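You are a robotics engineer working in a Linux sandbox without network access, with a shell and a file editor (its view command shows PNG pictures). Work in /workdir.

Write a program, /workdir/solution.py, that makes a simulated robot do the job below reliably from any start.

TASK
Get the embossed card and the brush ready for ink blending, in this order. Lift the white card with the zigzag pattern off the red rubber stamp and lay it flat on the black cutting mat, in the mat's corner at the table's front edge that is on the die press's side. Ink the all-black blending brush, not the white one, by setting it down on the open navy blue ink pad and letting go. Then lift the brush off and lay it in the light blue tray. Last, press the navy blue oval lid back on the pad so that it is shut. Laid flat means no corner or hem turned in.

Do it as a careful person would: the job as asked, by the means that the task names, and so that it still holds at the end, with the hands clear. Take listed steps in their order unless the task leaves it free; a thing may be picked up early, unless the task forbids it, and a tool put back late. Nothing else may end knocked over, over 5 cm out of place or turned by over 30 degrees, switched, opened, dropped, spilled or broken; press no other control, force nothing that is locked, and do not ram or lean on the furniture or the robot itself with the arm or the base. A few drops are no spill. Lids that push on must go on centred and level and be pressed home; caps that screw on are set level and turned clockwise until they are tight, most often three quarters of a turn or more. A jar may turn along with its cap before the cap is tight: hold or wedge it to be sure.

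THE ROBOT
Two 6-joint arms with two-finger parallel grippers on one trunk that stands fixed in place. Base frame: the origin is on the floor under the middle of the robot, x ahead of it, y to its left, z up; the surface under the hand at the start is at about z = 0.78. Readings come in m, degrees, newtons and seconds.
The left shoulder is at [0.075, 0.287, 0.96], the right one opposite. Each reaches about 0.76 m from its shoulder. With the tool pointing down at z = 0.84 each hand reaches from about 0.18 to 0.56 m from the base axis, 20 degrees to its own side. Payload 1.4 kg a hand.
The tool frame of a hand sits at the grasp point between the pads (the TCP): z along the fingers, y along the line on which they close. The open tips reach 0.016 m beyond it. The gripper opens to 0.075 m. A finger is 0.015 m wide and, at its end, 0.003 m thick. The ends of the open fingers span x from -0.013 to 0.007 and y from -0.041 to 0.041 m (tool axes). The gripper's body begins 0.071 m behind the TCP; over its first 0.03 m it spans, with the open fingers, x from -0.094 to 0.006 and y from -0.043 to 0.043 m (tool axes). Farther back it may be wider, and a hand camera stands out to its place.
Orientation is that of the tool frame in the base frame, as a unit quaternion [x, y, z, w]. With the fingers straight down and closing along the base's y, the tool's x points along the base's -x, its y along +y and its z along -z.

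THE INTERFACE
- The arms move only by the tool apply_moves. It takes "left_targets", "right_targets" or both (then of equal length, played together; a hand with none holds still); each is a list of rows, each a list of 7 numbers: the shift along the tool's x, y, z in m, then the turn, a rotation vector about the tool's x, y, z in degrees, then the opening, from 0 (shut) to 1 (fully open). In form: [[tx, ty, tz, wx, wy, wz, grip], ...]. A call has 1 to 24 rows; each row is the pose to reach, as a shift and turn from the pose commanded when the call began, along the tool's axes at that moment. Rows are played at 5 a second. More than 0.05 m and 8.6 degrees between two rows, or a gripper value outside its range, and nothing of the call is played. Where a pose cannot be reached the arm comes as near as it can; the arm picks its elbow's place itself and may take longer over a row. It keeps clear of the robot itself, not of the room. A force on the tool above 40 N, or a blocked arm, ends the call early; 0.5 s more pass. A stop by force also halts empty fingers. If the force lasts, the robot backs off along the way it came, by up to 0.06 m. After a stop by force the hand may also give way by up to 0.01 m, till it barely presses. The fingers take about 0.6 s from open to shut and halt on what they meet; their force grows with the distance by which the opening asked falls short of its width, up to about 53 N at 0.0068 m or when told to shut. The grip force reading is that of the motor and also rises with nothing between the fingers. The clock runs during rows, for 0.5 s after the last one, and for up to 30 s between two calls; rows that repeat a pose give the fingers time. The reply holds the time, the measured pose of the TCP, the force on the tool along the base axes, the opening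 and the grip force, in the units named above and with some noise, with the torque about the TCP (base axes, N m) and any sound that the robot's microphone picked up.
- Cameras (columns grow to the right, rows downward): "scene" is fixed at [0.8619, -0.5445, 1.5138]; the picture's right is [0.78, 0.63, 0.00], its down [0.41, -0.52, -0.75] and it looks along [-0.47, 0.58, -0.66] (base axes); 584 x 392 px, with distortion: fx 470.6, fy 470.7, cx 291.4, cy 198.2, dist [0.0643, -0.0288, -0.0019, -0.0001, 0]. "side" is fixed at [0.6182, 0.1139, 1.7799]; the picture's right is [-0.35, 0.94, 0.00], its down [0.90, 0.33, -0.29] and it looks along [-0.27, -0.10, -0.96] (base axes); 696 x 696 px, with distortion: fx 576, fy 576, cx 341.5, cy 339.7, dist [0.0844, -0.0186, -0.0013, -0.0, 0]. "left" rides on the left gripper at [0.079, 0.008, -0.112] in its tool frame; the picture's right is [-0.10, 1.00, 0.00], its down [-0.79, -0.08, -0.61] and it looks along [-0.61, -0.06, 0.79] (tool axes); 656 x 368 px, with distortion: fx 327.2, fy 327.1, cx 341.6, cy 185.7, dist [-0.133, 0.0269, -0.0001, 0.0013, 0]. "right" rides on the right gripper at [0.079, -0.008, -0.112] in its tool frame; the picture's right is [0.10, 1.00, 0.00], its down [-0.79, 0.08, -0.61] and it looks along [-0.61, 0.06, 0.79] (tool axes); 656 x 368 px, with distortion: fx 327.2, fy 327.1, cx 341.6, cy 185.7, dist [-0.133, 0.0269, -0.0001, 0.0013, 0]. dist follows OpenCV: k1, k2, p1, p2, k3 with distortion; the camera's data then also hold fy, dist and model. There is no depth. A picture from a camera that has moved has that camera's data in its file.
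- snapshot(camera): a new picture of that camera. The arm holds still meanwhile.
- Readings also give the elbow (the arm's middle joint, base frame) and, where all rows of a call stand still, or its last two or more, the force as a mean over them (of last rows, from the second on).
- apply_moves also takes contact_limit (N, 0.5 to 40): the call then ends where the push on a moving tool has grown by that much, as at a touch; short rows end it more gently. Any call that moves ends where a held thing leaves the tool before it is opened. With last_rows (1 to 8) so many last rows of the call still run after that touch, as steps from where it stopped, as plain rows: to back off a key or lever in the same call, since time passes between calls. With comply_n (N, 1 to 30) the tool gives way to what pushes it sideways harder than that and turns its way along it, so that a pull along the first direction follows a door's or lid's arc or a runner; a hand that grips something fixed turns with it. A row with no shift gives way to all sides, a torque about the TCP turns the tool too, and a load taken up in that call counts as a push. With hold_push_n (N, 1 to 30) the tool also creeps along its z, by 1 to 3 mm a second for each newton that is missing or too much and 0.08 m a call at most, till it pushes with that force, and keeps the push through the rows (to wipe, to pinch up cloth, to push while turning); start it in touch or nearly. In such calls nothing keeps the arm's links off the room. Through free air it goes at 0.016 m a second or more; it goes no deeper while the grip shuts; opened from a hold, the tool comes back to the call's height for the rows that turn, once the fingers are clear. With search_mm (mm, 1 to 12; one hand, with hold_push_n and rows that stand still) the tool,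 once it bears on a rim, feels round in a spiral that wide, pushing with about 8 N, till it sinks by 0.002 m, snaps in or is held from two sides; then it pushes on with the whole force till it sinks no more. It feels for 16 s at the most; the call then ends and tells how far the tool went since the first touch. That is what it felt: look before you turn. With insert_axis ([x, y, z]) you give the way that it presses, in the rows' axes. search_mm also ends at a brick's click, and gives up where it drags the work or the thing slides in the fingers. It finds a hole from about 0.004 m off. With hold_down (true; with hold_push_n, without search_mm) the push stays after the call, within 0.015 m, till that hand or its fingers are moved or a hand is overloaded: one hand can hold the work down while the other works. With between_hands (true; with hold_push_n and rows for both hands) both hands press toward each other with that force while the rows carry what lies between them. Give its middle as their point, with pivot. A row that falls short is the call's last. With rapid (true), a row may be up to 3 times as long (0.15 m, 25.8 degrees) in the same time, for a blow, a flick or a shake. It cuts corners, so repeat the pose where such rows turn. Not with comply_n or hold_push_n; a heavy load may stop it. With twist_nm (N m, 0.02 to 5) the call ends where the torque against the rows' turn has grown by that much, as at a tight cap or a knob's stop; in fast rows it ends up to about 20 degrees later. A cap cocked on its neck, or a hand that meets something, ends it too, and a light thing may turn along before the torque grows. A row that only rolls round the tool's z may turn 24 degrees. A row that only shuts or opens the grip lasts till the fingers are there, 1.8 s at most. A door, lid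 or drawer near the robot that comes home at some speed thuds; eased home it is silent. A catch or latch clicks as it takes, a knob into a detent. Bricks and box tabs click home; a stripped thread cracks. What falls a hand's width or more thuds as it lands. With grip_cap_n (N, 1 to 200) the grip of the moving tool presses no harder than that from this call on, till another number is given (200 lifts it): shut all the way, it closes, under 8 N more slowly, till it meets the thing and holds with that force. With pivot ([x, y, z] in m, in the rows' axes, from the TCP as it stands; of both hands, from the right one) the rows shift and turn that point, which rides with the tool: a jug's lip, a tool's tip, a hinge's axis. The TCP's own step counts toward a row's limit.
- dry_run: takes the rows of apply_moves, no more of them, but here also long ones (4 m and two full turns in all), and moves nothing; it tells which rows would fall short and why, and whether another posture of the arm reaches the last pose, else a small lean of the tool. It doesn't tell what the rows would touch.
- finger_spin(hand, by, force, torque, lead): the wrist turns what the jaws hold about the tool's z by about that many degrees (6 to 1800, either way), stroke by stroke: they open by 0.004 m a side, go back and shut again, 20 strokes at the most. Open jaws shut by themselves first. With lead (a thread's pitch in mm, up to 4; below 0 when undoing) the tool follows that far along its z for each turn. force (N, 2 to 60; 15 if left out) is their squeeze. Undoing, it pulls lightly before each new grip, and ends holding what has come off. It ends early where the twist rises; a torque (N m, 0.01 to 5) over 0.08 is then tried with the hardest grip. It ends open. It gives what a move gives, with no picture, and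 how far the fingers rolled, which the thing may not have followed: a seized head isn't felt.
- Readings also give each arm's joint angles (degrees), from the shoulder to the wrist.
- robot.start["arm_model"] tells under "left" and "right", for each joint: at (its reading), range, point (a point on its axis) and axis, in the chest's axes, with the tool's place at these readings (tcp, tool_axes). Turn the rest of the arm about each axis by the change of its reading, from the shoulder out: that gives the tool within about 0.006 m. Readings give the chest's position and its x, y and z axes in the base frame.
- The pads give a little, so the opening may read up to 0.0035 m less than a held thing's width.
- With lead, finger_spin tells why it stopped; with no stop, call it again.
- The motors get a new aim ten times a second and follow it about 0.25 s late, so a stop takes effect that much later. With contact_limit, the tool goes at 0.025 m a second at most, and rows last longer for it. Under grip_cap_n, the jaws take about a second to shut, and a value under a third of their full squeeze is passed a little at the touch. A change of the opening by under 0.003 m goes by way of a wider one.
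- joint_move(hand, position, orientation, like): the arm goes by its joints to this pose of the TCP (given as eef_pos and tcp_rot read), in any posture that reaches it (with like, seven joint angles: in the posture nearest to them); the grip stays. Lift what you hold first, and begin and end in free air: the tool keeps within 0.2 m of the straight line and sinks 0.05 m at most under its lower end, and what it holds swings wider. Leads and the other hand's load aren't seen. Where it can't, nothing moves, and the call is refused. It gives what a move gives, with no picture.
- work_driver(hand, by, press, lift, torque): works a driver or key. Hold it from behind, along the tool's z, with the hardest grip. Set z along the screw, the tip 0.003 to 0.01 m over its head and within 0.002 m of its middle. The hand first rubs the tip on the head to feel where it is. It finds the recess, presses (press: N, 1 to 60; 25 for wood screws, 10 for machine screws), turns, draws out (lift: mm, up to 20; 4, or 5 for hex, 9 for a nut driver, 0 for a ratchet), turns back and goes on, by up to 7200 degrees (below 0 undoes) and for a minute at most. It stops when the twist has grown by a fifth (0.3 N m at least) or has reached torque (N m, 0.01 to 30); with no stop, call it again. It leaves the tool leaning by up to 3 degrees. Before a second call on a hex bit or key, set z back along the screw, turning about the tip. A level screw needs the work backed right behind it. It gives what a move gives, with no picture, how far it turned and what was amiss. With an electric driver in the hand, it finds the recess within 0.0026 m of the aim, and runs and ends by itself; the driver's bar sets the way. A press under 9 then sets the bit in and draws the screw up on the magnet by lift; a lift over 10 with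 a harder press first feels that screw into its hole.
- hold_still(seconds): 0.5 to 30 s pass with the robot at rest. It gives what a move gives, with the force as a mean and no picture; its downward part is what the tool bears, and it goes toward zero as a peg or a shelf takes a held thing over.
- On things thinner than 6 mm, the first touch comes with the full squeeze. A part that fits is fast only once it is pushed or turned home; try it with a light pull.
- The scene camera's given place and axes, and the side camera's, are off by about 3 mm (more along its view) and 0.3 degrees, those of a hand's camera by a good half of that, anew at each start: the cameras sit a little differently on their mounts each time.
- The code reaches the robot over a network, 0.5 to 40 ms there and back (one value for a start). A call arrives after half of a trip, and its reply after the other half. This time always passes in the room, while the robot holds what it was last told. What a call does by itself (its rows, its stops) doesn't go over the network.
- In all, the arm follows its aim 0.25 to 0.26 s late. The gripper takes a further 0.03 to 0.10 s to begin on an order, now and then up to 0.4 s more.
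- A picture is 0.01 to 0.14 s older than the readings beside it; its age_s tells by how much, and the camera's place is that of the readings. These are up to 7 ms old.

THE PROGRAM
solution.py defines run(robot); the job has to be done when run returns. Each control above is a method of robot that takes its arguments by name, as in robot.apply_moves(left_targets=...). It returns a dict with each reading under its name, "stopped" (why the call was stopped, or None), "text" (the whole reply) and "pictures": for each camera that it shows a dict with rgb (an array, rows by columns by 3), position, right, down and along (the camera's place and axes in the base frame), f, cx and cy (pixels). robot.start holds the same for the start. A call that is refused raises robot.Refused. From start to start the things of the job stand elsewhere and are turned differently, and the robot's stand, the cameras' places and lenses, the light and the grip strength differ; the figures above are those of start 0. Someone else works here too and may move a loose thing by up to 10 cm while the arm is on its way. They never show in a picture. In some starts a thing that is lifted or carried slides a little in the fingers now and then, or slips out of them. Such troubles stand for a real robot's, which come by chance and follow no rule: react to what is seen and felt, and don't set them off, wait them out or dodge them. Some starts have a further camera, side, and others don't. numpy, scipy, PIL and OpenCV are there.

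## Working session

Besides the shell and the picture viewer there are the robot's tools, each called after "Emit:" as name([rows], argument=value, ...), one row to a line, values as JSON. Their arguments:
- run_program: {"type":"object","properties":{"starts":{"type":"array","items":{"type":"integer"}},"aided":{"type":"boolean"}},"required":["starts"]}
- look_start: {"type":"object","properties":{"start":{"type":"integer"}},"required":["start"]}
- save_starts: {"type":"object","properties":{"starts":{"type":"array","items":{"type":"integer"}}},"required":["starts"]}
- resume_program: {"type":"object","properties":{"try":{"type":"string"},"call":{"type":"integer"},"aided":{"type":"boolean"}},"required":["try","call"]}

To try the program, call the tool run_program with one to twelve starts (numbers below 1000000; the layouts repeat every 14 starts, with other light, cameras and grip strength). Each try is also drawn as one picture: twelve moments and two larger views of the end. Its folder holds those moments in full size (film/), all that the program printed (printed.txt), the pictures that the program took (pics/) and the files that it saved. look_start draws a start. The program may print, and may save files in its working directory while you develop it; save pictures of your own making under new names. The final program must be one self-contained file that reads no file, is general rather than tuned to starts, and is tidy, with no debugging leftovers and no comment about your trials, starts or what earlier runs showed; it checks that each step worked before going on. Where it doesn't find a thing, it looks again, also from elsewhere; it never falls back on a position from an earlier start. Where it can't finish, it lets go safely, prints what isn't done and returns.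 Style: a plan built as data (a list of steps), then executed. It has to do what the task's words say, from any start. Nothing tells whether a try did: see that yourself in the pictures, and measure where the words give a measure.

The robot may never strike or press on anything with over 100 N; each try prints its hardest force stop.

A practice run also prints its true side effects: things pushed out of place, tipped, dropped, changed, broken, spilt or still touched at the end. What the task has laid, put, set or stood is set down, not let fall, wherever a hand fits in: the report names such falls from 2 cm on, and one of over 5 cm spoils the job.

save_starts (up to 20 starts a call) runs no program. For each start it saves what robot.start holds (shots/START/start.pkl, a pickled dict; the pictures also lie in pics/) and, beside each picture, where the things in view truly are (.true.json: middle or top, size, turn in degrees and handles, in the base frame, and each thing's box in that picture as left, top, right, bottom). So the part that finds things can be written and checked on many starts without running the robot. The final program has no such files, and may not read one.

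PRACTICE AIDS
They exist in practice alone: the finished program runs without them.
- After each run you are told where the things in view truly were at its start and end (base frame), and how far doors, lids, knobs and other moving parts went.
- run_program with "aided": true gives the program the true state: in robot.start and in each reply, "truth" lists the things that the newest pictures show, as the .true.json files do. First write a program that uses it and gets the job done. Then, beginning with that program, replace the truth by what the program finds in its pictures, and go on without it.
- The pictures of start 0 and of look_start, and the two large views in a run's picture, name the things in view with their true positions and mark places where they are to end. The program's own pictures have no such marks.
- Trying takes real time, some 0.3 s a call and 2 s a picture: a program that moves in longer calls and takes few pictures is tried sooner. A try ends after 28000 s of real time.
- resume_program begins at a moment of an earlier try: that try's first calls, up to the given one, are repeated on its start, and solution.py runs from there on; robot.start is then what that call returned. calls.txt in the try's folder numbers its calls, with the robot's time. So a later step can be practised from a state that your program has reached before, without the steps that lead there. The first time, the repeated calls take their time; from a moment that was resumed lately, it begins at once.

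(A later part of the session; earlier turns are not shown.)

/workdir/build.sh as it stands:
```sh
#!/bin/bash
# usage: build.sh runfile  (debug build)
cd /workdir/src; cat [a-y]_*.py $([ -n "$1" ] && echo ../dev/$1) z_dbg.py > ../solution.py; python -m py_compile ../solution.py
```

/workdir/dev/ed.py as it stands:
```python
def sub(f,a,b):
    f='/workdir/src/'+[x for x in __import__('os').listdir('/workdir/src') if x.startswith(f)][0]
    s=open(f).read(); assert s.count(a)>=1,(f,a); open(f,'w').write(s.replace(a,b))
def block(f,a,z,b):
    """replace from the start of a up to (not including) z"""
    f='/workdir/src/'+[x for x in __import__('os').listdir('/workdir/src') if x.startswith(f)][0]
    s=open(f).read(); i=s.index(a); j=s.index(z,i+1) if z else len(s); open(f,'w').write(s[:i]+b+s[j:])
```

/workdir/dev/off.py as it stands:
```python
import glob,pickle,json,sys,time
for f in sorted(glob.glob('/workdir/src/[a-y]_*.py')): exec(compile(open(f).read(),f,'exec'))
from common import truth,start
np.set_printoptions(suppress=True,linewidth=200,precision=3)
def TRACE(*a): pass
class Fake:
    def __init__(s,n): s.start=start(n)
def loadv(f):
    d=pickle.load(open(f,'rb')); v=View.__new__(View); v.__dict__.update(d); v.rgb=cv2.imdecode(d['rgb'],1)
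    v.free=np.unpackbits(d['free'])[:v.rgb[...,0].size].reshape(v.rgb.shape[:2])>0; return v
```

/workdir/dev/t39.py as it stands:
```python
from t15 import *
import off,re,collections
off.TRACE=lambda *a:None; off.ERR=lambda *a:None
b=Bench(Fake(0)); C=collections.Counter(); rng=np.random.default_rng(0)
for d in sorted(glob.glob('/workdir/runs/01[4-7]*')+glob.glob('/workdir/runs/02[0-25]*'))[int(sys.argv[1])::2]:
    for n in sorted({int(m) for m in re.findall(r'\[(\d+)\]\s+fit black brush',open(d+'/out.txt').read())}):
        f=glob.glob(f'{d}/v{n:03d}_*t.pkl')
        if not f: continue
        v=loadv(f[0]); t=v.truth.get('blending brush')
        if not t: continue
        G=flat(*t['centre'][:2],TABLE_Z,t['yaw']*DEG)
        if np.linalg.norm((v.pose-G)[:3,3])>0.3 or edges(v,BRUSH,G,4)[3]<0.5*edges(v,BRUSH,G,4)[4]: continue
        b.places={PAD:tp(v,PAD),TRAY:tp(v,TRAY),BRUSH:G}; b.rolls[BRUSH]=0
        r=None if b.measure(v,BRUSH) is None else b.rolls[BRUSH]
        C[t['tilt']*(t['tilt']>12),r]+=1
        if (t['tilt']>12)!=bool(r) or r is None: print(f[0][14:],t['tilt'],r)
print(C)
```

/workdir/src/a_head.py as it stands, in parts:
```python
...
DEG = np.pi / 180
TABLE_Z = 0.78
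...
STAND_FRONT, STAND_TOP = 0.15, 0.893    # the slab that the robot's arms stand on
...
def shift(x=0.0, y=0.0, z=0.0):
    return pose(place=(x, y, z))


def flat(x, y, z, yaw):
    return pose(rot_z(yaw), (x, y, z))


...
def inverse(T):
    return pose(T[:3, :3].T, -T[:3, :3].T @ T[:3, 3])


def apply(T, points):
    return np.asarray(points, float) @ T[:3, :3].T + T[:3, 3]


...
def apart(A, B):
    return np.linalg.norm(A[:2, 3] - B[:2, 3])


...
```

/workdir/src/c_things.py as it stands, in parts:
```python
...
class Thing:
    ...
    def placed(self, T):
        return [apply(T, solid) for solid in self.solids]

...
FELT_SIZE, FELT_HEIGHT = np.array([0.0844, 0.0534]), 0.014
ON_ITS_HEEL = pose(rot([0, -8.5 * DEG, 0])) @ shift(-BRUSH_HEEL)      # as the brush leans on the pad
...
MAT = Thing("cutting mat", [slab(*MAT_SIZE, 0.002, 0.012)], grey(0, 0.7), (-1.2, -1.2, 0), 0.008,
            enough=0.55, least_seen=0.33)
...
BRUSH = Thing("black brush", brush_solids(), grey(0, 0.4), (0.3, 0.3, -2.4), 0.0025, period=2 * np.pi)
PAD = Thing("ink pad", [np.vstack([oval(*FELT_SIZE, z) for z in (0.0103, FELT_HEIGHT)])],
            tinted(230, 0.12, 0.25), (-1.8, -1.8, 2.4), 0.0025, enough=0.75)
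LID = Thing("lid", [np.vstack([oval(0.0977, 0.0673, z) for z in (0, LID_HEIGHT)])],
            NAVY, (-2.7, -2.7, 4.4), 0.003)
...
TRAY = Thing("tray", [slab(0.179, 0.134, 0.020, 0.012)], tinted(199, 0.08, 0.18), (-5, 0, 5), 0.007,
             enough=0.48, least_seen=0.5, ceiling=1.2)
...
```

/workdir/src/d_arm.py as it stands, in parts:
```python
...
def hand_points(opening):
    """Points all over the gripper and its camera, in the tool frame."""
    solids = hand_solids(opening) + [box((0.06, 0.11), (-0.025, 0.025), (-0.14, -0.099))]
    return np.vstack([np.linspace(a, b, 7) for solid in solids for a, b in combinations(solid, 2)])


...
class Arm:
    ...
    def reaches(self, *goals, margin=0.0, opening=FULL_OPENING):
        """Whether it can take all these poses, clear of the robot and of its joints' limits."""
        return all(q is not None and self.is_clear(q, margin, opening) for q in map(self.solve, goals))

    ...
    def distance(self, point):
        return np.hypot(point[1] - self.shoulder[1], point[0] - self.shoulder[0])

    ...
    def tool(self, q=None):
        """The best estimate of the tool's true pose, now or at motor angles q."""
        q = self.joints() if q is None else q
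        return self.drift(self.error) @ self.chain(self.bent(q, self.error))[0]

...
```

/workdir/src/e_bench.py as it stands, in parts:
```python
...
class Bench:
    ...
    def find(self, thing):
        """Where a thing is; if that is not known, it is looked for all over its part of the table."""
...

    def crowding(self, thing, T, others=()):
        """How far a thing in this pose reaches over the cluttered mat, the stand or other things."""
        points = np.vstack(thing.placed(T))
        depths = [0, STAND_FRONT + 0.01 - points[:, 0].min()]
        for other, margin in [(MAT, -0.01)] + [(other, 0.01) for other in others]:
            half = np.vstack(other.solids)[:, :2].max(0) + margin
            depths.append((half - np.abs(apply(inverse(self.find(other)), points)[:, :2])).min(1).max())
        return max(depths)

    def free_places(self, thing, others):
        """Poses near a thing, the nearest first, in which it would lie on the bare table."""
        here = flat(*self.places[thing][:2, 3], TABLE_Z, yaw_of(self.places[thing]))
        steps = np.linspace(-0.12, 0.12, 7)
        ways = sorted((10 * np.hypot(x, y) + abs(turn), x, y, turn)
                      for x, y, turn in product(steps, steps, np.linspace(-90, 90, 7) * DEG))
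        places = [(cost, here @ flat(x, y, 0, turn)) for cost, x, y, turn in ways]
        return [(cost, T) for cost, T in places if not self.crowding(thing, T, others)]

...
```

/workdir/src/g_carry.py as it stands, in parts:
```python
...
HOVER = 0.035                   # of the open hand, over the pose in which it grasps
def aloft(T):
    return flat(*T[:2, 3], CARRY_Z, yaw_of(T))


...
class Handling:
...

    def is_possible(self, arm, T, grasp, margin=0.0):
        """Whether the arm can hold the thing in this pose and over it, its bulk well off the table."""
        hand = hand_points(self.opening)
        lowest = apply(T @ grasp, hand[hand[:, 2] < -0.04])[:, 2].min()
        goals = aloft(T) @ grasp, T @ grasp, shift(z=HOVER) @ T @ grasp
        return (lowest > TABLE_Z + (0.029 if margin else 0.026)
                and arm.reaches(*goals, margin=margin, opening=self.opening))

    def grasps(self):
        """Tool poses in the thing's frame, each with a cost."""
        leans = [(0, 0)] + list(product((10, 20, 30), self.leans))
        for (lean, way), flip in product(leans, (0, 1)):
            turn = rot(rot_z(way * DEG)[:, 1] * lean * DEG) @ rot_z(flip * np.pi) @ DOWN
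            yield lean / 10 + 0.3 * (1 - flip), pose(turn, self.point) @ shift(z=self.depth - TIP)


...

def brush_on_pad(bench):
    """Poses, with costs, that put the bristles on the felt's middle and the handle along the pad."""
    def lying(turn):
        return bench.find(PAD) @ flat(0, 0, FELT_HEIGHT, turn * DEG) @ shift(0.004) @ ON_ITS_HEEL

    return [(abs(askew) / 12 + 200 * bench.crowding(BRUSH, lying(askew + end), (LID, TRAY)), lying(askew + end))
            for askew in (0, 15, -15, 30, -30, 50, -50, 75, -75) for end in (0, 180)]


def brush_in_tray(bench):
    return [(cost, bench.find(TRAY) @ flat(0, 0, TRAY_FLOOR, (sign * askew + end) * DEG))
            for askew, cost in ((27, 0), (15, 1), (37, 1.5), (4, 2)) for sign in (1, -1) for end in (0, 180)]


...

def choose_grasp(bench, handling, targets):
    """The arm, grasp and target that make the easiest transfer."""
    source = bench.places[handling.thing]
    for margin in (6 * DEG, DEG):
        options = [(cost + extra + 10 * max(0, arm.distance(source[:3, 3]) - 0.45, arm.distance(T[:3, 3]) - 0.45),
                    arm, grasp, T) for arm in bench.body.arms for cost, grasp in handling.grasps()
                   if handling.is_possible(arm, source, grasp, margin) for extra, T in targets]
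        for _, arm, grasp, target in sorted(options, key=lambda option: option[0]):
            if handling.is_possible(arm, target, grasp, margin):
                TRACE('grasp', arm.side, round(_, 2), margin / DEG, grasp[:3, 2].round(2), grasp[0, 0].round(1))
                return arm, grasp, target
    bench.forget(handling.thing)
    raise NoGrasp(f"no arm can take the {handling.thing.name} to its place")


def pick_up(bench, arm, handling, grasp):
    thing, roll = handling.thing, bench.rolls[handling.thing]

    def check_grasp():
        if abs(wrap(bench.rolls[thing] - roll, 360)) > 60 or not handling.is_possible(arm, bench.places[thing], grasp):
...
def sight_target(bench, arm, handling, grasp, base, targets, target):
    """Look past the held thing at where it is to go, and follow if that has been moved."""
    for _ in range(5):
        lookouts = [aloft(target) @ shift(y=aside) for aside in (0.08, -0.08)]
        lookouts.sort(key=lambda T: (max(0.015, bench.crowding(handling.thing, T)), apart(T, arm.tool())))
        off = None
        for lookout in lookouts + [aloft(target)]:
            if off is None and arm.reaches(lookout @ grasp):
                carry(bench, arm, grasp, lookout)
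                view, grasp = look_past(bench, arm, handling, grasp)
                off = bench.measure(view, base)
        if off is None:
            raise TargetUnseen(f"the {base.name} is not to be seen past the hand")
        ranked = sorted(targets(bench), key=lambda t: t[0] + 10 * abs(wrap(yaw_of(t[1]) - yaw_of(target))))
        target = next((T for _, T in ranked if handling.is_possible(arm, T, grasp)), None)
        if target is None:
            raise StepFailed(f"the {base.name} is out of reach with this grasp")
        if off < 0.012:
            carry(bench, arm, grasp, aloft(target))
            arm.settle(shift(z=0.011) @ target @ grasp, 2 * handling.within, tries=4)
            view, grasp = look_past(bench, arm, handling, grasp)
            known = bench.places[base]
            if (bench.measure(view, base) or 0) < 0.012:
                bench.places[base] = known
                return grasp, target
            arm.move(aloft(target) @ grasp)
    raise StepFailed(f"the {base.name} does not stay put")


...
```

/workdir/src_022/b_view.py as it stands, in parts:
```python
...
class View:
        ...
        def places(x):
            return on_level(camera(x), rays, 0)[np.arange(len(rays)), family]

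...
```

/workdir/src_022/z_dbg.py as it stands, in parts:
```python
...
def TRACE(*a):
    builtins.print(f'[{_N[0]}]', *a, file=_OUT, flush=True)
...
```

```bash
cd /workdir/dev; cat > e8.py <<'E'
from ed import *
block('e_','    def crowding','    def free_places','''    def crowding(self, solids, others=()):
        """How far these solids reach over the cluttered mat, the robot's stand or other things."""
        points = np.vstack(solids)
        depths = [STAND_FRONT + 0.01 - points[:, 0]]
        for other, margin in [(MAT, -0.01)] + [(other, 0.01) for other in others]:
            half = np.vstack(other.solids)[:, :2].max(0) + margin
            depths.append((half - np.abs(apply(inverse(self.find(other)), points)[:, :2])).min(1))
        return np.max(depths, initial=0)

''')
sub('e_','self.crowding(thing, T, others)','self.crowding(thing.placed(T), others)')
block('g_','def brush_on_pad','def brush_in_tray','''def brush_on_pad(bench):
    """Poses, with costs, that put the bristles on the felt's middle and the handle along the pad."""
    targets = []
    for askew, end in product((0, 15, -15, 30, -30, 50, -50, 75, -75), (0, 180)):
        T = bench.find(PAD) @ flat(0, 0, FELT_HEIGHT, (askew + end) * DEG) @ shift(0.004) @ ON_ITS_HEEL
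        targets.append((abs(askew) / 12 + 200 * bench.crowding(BRUSH.placed(T), (LID, TRAY)), T))
    return targets


''')
sub('g_','''        lookouts.sort(key=lambda T: (max(0.015, bench.crowding(handling.thing, T)), apart(T, arm.tool())))''','''        lookouts.sort(key=lambda T: (max(0.015, bench.crowding(handling.thing.placed(T))),
                                     apart(T, arm.tool())))''')
block('g_','    def is_possible','    def grasps','''    def low_parts(self, tool, height):
        """The points of the hand, behind its fingers, that are less than a height over the table."""
        hand = hand_points(self.opening)
        bulk = apply(tool, hand[hand[:, 2] < -0.04])
        return bulk[bulk[:, 2] < TABLE_Z + height]

    def is_possible(self, arm, T, grasp, margin=0.0):
        """Whether the arm can hold the thing in this pose and over it, its bulk well off the table."""
        goals = aloft(T) @ grasp, T @ grasp, shift(z=HOVER) @ T @ grasp
        return (not self.low_parts(T @ grasp, 0.029 if margin else 0.026).size
                and arm.reaches(*goals, margin=margin, opening=self.opening))

''')
block('g_','def choose_grasp','    bench.forget','''def choose_grasp(bench, handling, targets):
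    """The arm, grasp and target that make the easiest transfer, with room to spare if that can be."""
    source = bench.places[handling.thing]

    def stretch(arm, target):
        return 10 * max(0, arm.distance(source[:3, 3]) - 0.45, arm.distance(target[:3, 3]) - 0.45)

    def is_roomy(grasp, target):
        return not bench.crowding([handling.low_parts(T @ grasp, 0.048) for T in (source, target)], (TRAY,))

    for margin, needs_room in ((6 * DEG, True), (DEG, True), (DEG, False)):
        options = [(cost + extra + stretch(arm, T), arm, grasp, T)
                   for arm in bench.body.arms for cost, grasp in handling.grasps()
                   if handling.is_possible(arm, source, grasp, margin) for extra, T in targets]
        for _, arm, grasp, target in sorted(options, key=lambda option: option[0]):
            if (not needs_room or is_roomy(grasp, target)) and handling.is_possible(arm, target, grasp, margin):
                TRACE('grasp', arm.side, round(_, 2), margin / DEG, needs_room, grasp[:3, 2].round(2), grasp[0, 0].round(1))
                return arm, grasp, target
''')
E
python e8.py; cd ..; ./build.sh x_drop.py; grep -n crowding src/*; cd dev; (timeout 500 python t39.py 0 | tail -4) & (timeout 500 python t39.py 1 | tail -4); wait
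```

```text
src/e_bench.py:126:    def crowding(self, solids, others=()):
src/e_bench.py:142:        return [(cost, T) for cost, T in places if not self.crowding(thing.placed(T), others)]
src/g_carry.py:61:        targets.append((abs(askew) / 12 + 200 * bench.crowding(BRUSH.placed(T), (LID, TRAY)), T))
src/g_carry.py:82:        return not bench.crowding([handling.low_parts(T @ grasp, 0.048) for T in (source, target)], (TRAY,))
src/g_carry.py:158:        lookouts.sort(key=lambda T: (max(0.015, bench.crowding(handling.thing.placed(T))),
025_start4/v097_right.pkl 179 0
Counter({(0, 0): 153, (179, 180): 14, (179, 0): 1})
025_start5/v109_right.pkl 118 0
Counter({(0, 0): 147, (137, -130): 11, (118, -105): 5, (118, -80): 4, (77, -80): 3, (77, -130): 2, (77, -105): 2, (137, -155): 2, (118, -130): 1, (118, 0): 1, (179, 180): 1})
```

Emit:
run_program(starts=[5,7,11,13,3,6], aided=true)

```text
start 5: the program ran to its end; ended at 632 s after 466 calls; force stops 0; side effects: none; picture: runs/027_start5/film.png
truly, at the start (base frame, m): zigzag card middle [0.742, 0.069, 0.789], its own corners [[0.654, 0.069, 0.789], [0.72, -0.016, 0.788], [0.831, 0.07, 0.789], [0.764, 0.155, 0.789]], 100% lying open; near left corner of the cutting mat top [0.555, 0.105, 0.782], turned -90.0 degrees; blending brush middle [0.317, 0.049, 0.792], turned -33.0 degrees; ink pad middle [0.384, -0.169, 0.787], turned -117.0 degrees; powder tray top [0.294, -0.399, 0.783], turned -52.0 degrees; ink pad lid middle [0.26, -0.1, 0.786], turned -90.0 degrees; heat tool switch middle [0.517, -0.178, 0.838], slid to 0.0 (shut 0.0, open 0.01); powder tray middle [0.294, -0.399, 0.791], turned -52.0 degrees; clear press plate middle [0.485, 0.318, 0.781], turned -88.0 degrees; heat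 tool middle [0.546, -0.122, 0.808], turned 62.0 degrees; heat tool stand middle [0.543, -0.129, 0.793], turned to -0.0 degrees (shut 0.0, open 80.0); card offcut middle [0.54, 0.448, 0.78], its own corners [[0.491, 0.448, 0.78], [0.497, 0.425, 0.78], [0.589, 0.448, 0.78], [0.583, 0.471, 0.78]], 100% lying open
truly, at the end (base frame, m): zigzag card middle [0.742, 0.069, 0.789], its own corners [[0.654, 0.069, 0.789], [0.72, -0.016, 0.788], [0.831, 0.07, 0.789], [0.764, 0.155, 0.789]], 100% lying open; near left corner of the cutting mat top [0.555, 0.105, 0.782], turned -90.0 degrees; blending brush middle [0.292, -0.4, 0.796], turned 152.0 degrees; ink pad middle [0.374, -0.166, 0.787], turned -128.0 degrees; powder tray top [0.294, -0.399, 0.783], turned -52.0 degrees; powder tray middle [0.294, -0.399, 0.791], turned -52.0 degrees; heatproof tile middle [0.508, -0.505, 0.783], turned -90.0 degrees; clear press plate middle [0.485, 0.318, 0.781], turned -88.0 degrees; ink pad lid middle [0.374, -0.166, 0.792], turned -128.0 degrees; card offcut middle [0.54, 0.448, 0.78], its own corners [[0.491, 0.448, 0.78], [0.497, 0.425, 0.78], [0.589, 0.448, 0.78], [0.583, 0.471, 0.78]], 100% lying open; heat tool cord middle [0.495, -0.691, 0.785]
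truly, parts that move: heat tool switch slides from 0 (shut) to 10 (open) mm: 0 at the start, 0 to 0 on the way, 0 at the end; heat tool stand turns from 0 (shut) to 80 (open) degrees: -0 at the start, -0 to -0 on the way, -0 at the end; press bed slides from 0 (shut) to 270 (open) mm: 0 at the start, 0 to 0 on the way, 0 at the end; die press crank turns from 0 (shut) to 1432 (open) degrees: 0 at the start, 0 to 0 on the way, 0 at the end
staged roll 180
Trying to set the black : the black brush needs another grasp than was planned
Trying to set the black : staged drop
Trying to lay the brush : staged drop
Trying to press the lid : staged drop
Trying to press the lid : the lid did not snap home
All done.

start 7: the program ran to its end; ended at 657 s after 457 calls; force stops 0; side effects: none; picture: runs/027_start7/film.png
truly, at the start (base frame, m): zigzag card middle [0.742, 0.069, 0.789], its own corners [[0.654, 0.069, 0.789], [0.72, -0.016, 0.788], [0.831, 0.07, 0.789], [0.764, 0.155, 0.789]], 100% lying open; near left corner of the cutting mat top [0.555, 0.105, 0.782], turned -90.0 degrees; blending brush middle [0.337, 0.12, 0.792], turned 169.0 degrees; ink pad middle [0.381, -0.006, 0.787], turned -3.0 degrees; powder tray top [0.301, -0.413, 0.783], turned -23.0 degrees; ink pad lid middle [0.26, -0.1, 0.786], turned -90.0 degrees; heat tool switch middle [0.517, -0.178, 0.838], slid to 0.0 (shut 0.0, open 0.01); heat tool middle [0.546, -0.122, 0.808], turned 62.0 degrees; heat tool stand middle [0.543, -0.129, 0.793], turned to -0.0 degrees (shut 0.0, open 80.0); powder tray middle [0.301, -0.413, 0.791], turned -23.0 degrees; clear press plate middle [0.485, 0.318, 0.781], turned -88.0 degrees; opal powder jar middle [0.675, -0.218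, 0.799], turned -152.0 degrees; graph paper middle [0.702, -0.128, 0.783], its own corners [[0.63, 0.024, 0.783], [0.574, -0.237, 0.783], [0.774, -0.28, 0.783], [0.83, -0.019, 0.783]], 100% lying open; cutting mat middle [0.706, -0.102, 0.781], turned -90.0 degrees
truly, at the end (base frame, m): zigzag card middle [0.742, 0.069, 0.789], its own corners [[0.654, 0.069, 0.789], [0.72, -0.016, 0.788], [0.831, 0.07, 0.789], [0.764, 0.155, 0.789]], 100% lying open; near left corner of the cutting mat top [0.555, 0.105, 0.782], turned -90.0 degrees; blending brush middle [0.301, -0.411, 0.796], turned 2.0 degrees; ink pad middle [0.377, -0.014, 0.787], turned -2.0 degrees; powder tray top [0.301, -0.413, 0.783], turned -23.0 degrees; powder tray middle [0.301, -0.413, 0.791], turned -23.0 degrees; heatproof tile middle [0.508, -0.505, 0.783], turned -90.0 degrees; clear press plate middle [0.485, 0.318, 0.781], turned -88.0 degrees; card offcut middle [0.54, 0.448, 0.78], its own corners [[0.491, 0.448, 0.78], [0.497, 0.425, 0.78], [0.589, 0.448, 0.78], [0.583, 0.471, 0.78]], 100% lying open; heat tool cord middle [0.495, -0.691, 0.785]
truly, parts that move: heat tool switch slides from 0 (shut) to 10 (open) mm: 0 at the start, 0 to 0 on the way, 0 at the end; heat tool stand turns from 0 (shut) to 80 (open) degrees: -0 at the start, -0 to -0 on the way, -0 at the end; press bed slides from 0 (shut) to 270 (open) mm: 0 at the start, 0 to 0 on the way, 0 at the end; die press crank turns from 0 (shut) to 1432 (open) degrees: 0 at the start, 0 to 0 on the way, 0 at the end
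staged roll 180
Trying to set the black : the black brush needs another grasp than was planned
Trying to set the black : the fingers missed the black brush
Trying to set the black : the fingers missed the black brush
Trying to set the black : the black brush needs another grasp than was planned
Trying to set the black : staged drop
Trying to set the black : the black brush needs another grasp than was planned
Trying to lay the brush : staged drop
Trying to press the lid : staged drop
Trying to press the lid : a finger came down on the lid
Trying to press the lid : a finger came down on the lid
Trying to press the lid : a finger came down on the lid
Trying to press the lid : a finger came down on the lid
Trying to press the lid : a finger came down on the lid
Trying to press the lid : the left arm stopped: out of reach
Trying to press the lid : a finger came down on the lid
Not done: press the lid

start 11: the program ran to its end; ended at 395 s after 281 calls; force stops 0; side effects: none; picture: runs/027_start11/film.png
truly, at the start (base frame, m): zigzag card middle [0.742, 0.069, 0.789], its own corners [[0.654, 0.069, 0.789], [0.72, -0.016, 0.788], [0.831, 0.07, 0.789], [0.764, 0.155, 0.789]], 100% lying open; near left corner of the cutting mat top [0.555, 0.105, 0.782], turned -90.0 degrees; blending brush middle [0.343, 0.177, 0.792], turned -162.0 degrees; ink pad middle [0.377, -0.055, 0.787], turned 120.0 degrees; powder tray top [0.346, -0.294, 0.783], turned -175.0 degrees; ink pad lid middle [0.26, -0.1, 0.786], turned -90.0 degrees; heat tool switch middle [0.517, -0.178, 0.838], slid to 0.0 (shut 0.0, open 0.01); powder tray middle [0.346, -0.294, 0.791], turned -175.0 degrees; heat tool middle [0.546, -0.122, 0.808], turned 62.0 degrees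; clear press plate middle [0.485, 0.318, 0.781], turned -88.0 degrees; heat tool stand middle [0.543, -0.129, 0.793], turned to -0.0 degrees (shut 0.0, open 80.0); card offcut middle [0.54, 0.448, 0.78], its own corners [[0.491, 0.448, 0.78], [0.497, 0.425, 0.78], [0.589, 0.448, 0.78], [0.583, 0.471, 0.78]], 100% lying open; opal powder jar middle [0.675, -0.218, 0.799], turned -152.0 degrees
truly, at the end (base frame, m): zigzag card middle [0.742, 0.069, 0.789], its own corners [[0.654, 0.069, 0.789], [0.72, -0.016, 0.788], [0.831, 0.07, 0.789], [0.764, 0.155, 0.789]], 100% lying open; near left corner of the cutting mat top [0.555, 0.105, 0.782], turned -90.0 degrees; blending brush middle [0.342, -0.292, 0.796], turned -148.0 degrees; ink pad middle [0.361, -0.062, 0.787], turned 118.0 degrees; powder tray top [0.346, -0.294, 0.783], turned -175.0 degrees; powder tray middle [0.346, -0.294, 0.791], turned -175.0 degrees; heatproof tile middle [0.508, -0.505, 0.783], turned -90.0 degrees; clear press plate middle [0.485, 0.318, 0.781], turned -88.0 degrees; card offcut middle [0.54, 0.448, 0.78], its own corners [[0.491, 0.448, 0.78], [0.497, 0.425, 0.78], [0.589, 0.448, 0.78], [0.583, 0.471, 0.78]], 100% lying open; heat tool cord middle [0.496, -0.691, 0.785]
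truly, parts that move: heat tool switch slides from 0 (shut) to 10 (open) mm: 0 at the start, 0 to 0 on the way, 0 at the end; heat tool stand turns from 0 (shut) to 80 (open) degrees: -0 at the start, -0 to -0 on the way, -0 at the end; press bed slides from 0 (shut) to 270 (open) mm: 0 at the start, 0 to 0 on the way, 0 at the end; die press crank turns from 0 (shut) to 1432 (open) degrees: 0 at the start, 0 to 0 on the way, 0 at the end
staged roll -80
Trying to set the black : the black brush needs another grasp than was planned
Trying to set the black : staged drop
Trying to set the black : the black brush needs another grasp than was planned
Trying to lay the brush : staged drop
Trying to press the lid : staged drop
All done.

start 13: the program ran to its end; ended at 766 s after 509 calls; force stops 0; side effects: heat tool was pushed out of place; powder tray was pushed out of place; picture: runs/027_start13/film.png
truly, at the start (base frame, m): zigzag card middle [0.742, 0.069, 0.789], its own corners [[0.654, 0.069, 0.789], [0.72, -0.016, 0.788], [0.831, 0.07, 0.789], [0.764, 0.155, 0.789]], 100% lying open; near left corner of the cutting mat top [0.555, 0.105, 0.782], turned -90.0 degrees; blending brush middle [0.332, 0.039, 0.792], turned 176.0 degrees; ink pad middle [0.39, -0.067, 0.787], turned 116.0 degrees; powder tray top [0.289, -0.332, 0.783], turned -130.0 degrees; ink pad lid middle [0.26, -0.1, 0.786], turned -90.0 degrees; heat tool switch middle [0.517, -0.178, 0.838], slid to 0.0 (shut 0.0, open 0.01); powder tray middle [0.289, -0.332, 0.791], turned -130.0 degrees; heat tool middle [0.546, -0.122, 0.808], turned 62.0 degrees; heat tool stand middle [0.543, -0.129, 0.793], turned to -0.0 degrees (shut 0.0, open 80.0); clear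 press plate middle [0.485, 0.318, 0.781], turned -88.0 degrees; opal powder jar middle [0.675, -0.218, 0.799], turned -152.0 degrees; graph paper middle [0.702, -0.128, 0.783], its own corners [[0.63, 0.024, 0.783], [0.574, -0.237, 0.783], [0.774, -0.28, 0.783], [0.83, -0.019, 0.783]], 100% lying open; cutting mat middle [0.706, -0.102, 0.781], turned -90.0 degrees
truly, at the end (base frame, m): zigzag card middle [0.742, 0.069, 0.789], its own corners [[0.654, 0.069, 0.789], [0.72, -0.016, 0.788], [0.831, 0.07, 0.789], [0.764, 0.155, 0.789]], 100% lying open; near left corner of the cutting mat top [0.555, 0.105, 0.782], turned -90.0 degrees; blending brush middle [0.389, -0.313, 0.793], turned 45.0 degrees; ink pad middle [0.377, -0.082, 0.787], turned 116.0 degrees; powder tray top [0.348, -0.203, 0.783], turned 139.0 degrees; powder tray middle [0.348, -0.203, 0.791], turned 139.0 degrees; heatproof tile middle [0.508, -0.505, 0.783], turned -90.0 degrees; clear press plate middle [0.485, 0.318, 0.781], turned -88.0 degrees; card offcut middle [0.54, 0.448, 0.78], its own corners [[0.491, 0.448, 0.78], [0.497, 0.425, 0.78], [0.589, 0.448, 0.78], [0.583, 0.471, 0.78]], 100% lying open; heat tool cord middle [0.504, -0.664, 0.785]
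truly, parts that move: heat tool switch slides from 0 (shut) to 10 (open) mm: 0 at the start, 0 to 0 on the way, 0 at the end; heat tool stand turns from 0 (shut) to 80 (open) degrees: -0 at the start, -0 to -0 on the way, -0 at the end; die press crank turns from 0 (shut) to 1432 (open) degrees: 0 at the start, 0 to 0 on the way, 0 at the end; press bed slides from 0 (shut) to 270 (open) mm: 0 at the start, 0 to 0 on the way, 0 at the end
Trying to set the black : staged drop
Trying to set the black : the black brush needs another grasp than was planned
Trying to set the black : the black brush needs another grasp than was planned
Trying to set the black : the fingers missed the black brush
Trying to lay the brush : staged drop
Trying to lay the brush : the tray is not to be seen past the hand
Trying to lay the brush : the tray is not to be seen past the hand
Trying to lay the brush : the tray is not to be seen past the hand
Trying to lay the brush : the tray is not to be seen past the hand
Trying to lay the brush : the tray is not to be seen past the hand
Trying to lay the brush : the tray is not to be seen past the hand
Trying to lay the brush : the tray is not to be seen past the hand
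Not done: lay the brush ; press the lid

start 3: the program ran to its end; ended at 315 s after 259 calls; force stops 1, the hardest at 40 N; side effects: none; picture: runs/027_start3/film.png
truly, at the start (base frame, m): zigzag card middle [0.742, 0.069, 0.789], its own corners [[0.654, 0.069, 0.789], [0.72, -0.016, 0.788], [0.831, 0.07, 0.789], [0.764, 0.155, 0.789]], 100% lying open; near left corner of the cutting mat top [0.555, 0.105, 0.782], turned -90.0 degrees; blending brush middle [0.289, 0.082, 0.792], turned 49.0 degrees; ink pad middle [0.385, -0.067, 0.787], turned -98.0 degrees; powder tray top [0.29, -0.309, 0.783], turned 79.0 degrees; ink pad lid middle [0.26, -0.1, 0.786], turned -90.0 degrees; powder tray middle [0.29, -0.309, 0.791], turned 79.0 degrees; heat tool switch middle [0.517, -0.178, 0.838], slid to 0.0 (shut 0.0, open 0.01); heat tool middle [0.546, -0.122, 0.808], turned 62.0 degrees; heat tool stand middle [0.543, -0.129, 0.793], turned to -0.0 degrees (shut 0.0, open 80.0); clear press plate middle [0.485, 0.318, 0.781], turned -88.0 degrees; opal powder jar middle [0.675, -0.218, 0.799], turned -152.0 degrees; heatproof tile middle [0.508, -0.505, 0.783], turned -90.0 degrees
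truly, at the end (base frame, m): zigzag card middle [0.742, 0.069, 0.789], its own corners [[0.654, 0.069, 0.789], [0.72, -0.016, 0.788], [0.831, 0.07, 0.789], [0.764, 0.155, 0.789]], 100% lying open; near left corner of the cutting mat top [0.555, 0.105, 0.782], turned -90.0 degrees; blending brush middle [0.288, -0.306, 0.796], turned 106.0 degrees; ink pad middle [0.384, -0.089, 0.787], turned -122.0 degrees; powder tray top [0.29, -0.309, 0.783], turned 79.0 degrees; powder tray middle [0.29, -0.309, 0.791], turned 79.0 degrees; heatproof tile middle [0.508, -0.505, 0.783], turned -90.0 degrees; clear press plate middle [0.485, 0.318, 0.781], turned -88.0 degrees; card offcut middle [0.54, 0.448, 0.78], its own corners [[0.491, 0.448, 0.78], [0.497, 0.425, 0.78], [0.589, 0.448, 0.78], [0.583, 0.471, 0.78]], 100% lying open; heat tool cord middle [0.495, -0.691, 0.785]
truly, parts that move: heat tool switch slides from 0 (shut) to 10 (open) mm: 0 at the start, 0 to 0 on the way, 0 at the end; heat tool stand turns from 0 (shut) to 80 (open) degrees: -0 at the start, -0 to -0 on the way, -0 at the end; die press crank turns from 0 (shut) to 1432 (open) degrees: 0 at the start, 0 to 0 on the way, 0 at the end; press bed slides from 0 (shut) to 270 (open) mm: 0 at the start, 0 to 0 on the way, 0 at the end
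staged roll 0
Trying to set the black : staged drop
Trying to lay the brush : staged drop
Trying to press the lid : staged drop
All done.

start 6: the program ran to its end; ended at 221 s after 119 calls; force stops 0; side effects: blending brush was let fall 4 cm into its place; picture: runs/027_start6/film.png
truly, at the start (base frame, m): zigzag card middle [0.742, 0.069, 0.789], its own corners [[0.654, 0.069, 0.789], [0.72, -0.016, 0.788], [0.831, 0.07, 0.789], [0.764, 0.155, 0.789]], 100% lying open; near left corner of the cutting mat top [0.555, 0.105, 0.782], turned -90.0 degrees; blending brush middle [0.256, 0.149, 0.792], turned 39.0 degrees; ink pad middle [0.37, -0.126, 0.787], turned -96.0 degrees; powder tray top [0.298, -0.382, 0.783], turned 11.0 degrees; ink pad lid middle [0.26, -0.1, 0.786], turned -90.0 degrees; heat tool switch middle [0.517, -0.178, 0.838], slid to 0.0 (shut 0.0, open 0.01); clear press plate middle [0.485, 0.318, 0.781], turned -88.0 degrees; powder tray middle [0.298, -0.382, 0.791], turned 11.0 degrees; heat tool middle [0.546, -0.122, 0.808], turned 62.0 degrees; heat tool stand middle [0.543, -0.129, 0.793], turned to -0.0 degrees (shut 0.0, open 80.0); card offcut middle [0.54, 0.448, 0.78], its own corners [[0.491, 0.448, 0.78], [0.497, 0.425, 0.78], [0.589, 0.448, 0.78], [0.583, 0.471, 0.78]], 100% lying open
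truly, at the end (base frame, m): zigzag card middle [0.742, 0.069, 0.789], its own corners [[0.654, 0.069, 0.789], [0.72, -0.016, 0.788], [0.831, 0.07, 0.789], [0.764, 0.155, 0.789]], 100% lying open; near left corner of the cutting mat top [0.555, 0.105, 0.782], turned -90.0 degrees; blending brush middle [0.269, 0.08, 0.792], turned 7.0 degrees; ink pad middle [0.37, -0.126, 0.787], turned -96.0 degrees; powder tray top [0.298, -0.382, 0.783], turned 11.0 degrees; powder tray middle [0.298, -0.382, 0.791], turned 11.0 degrees; heatproof tile middle [0.508, -0.505, 0.783], turned -90.0 degrees; clear press plate middle [0.485, 0.318, 0.781], turned -88.0 degrees; card offcut middle [0.54, 0.448, 0.78], its own corners [[0.491, 0.448, 0.78], [0.497, 0.425, 0.78], [0.589, 0.448, 0.78], [0.583, 0.471, 0.78]], 100% lying open; ink pad lid middle [0.26, -0.1, 0.786], turned -90.0 degrees; heat tool cord middle [0.495, -0.691, 0.785]
truly, parts that move: heat tool switch slides from 0 (shut) to 10 (open) mm: 0 at the start, 0 to 0 on the way, 0 at the end; heat tool stand turns from 0 (shut) to 80 (open) degrees: -0 at the start, -0 to -0 on the way, -0 at the end; press bed slides from 0 (shut) to 270 (open) mm: 0 at the start, 0 to 0 on the way, 0 at the end; die press crank turns from 0 (shut) to 1432 (open) degrees: 0 at the start, 0 to 0 on the way, 0 at the end
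Trying to set the black : the black brush is not under the hand
Trying to set the black : staged drop
Trying to set the black : the black brush needs another grasp than was planned
Trying to set the black : no arm can take the black brush to its place
Trying to set the black : no arm can take the black brush to its place
Trying to set the black : no arm can take the black brush to its place
Trying to set the black : no arm can take the black brush to its place
Trying to set the black : no arm can take the black brush to its place
Not done: set the black ; lay the brush ; press the lid
```

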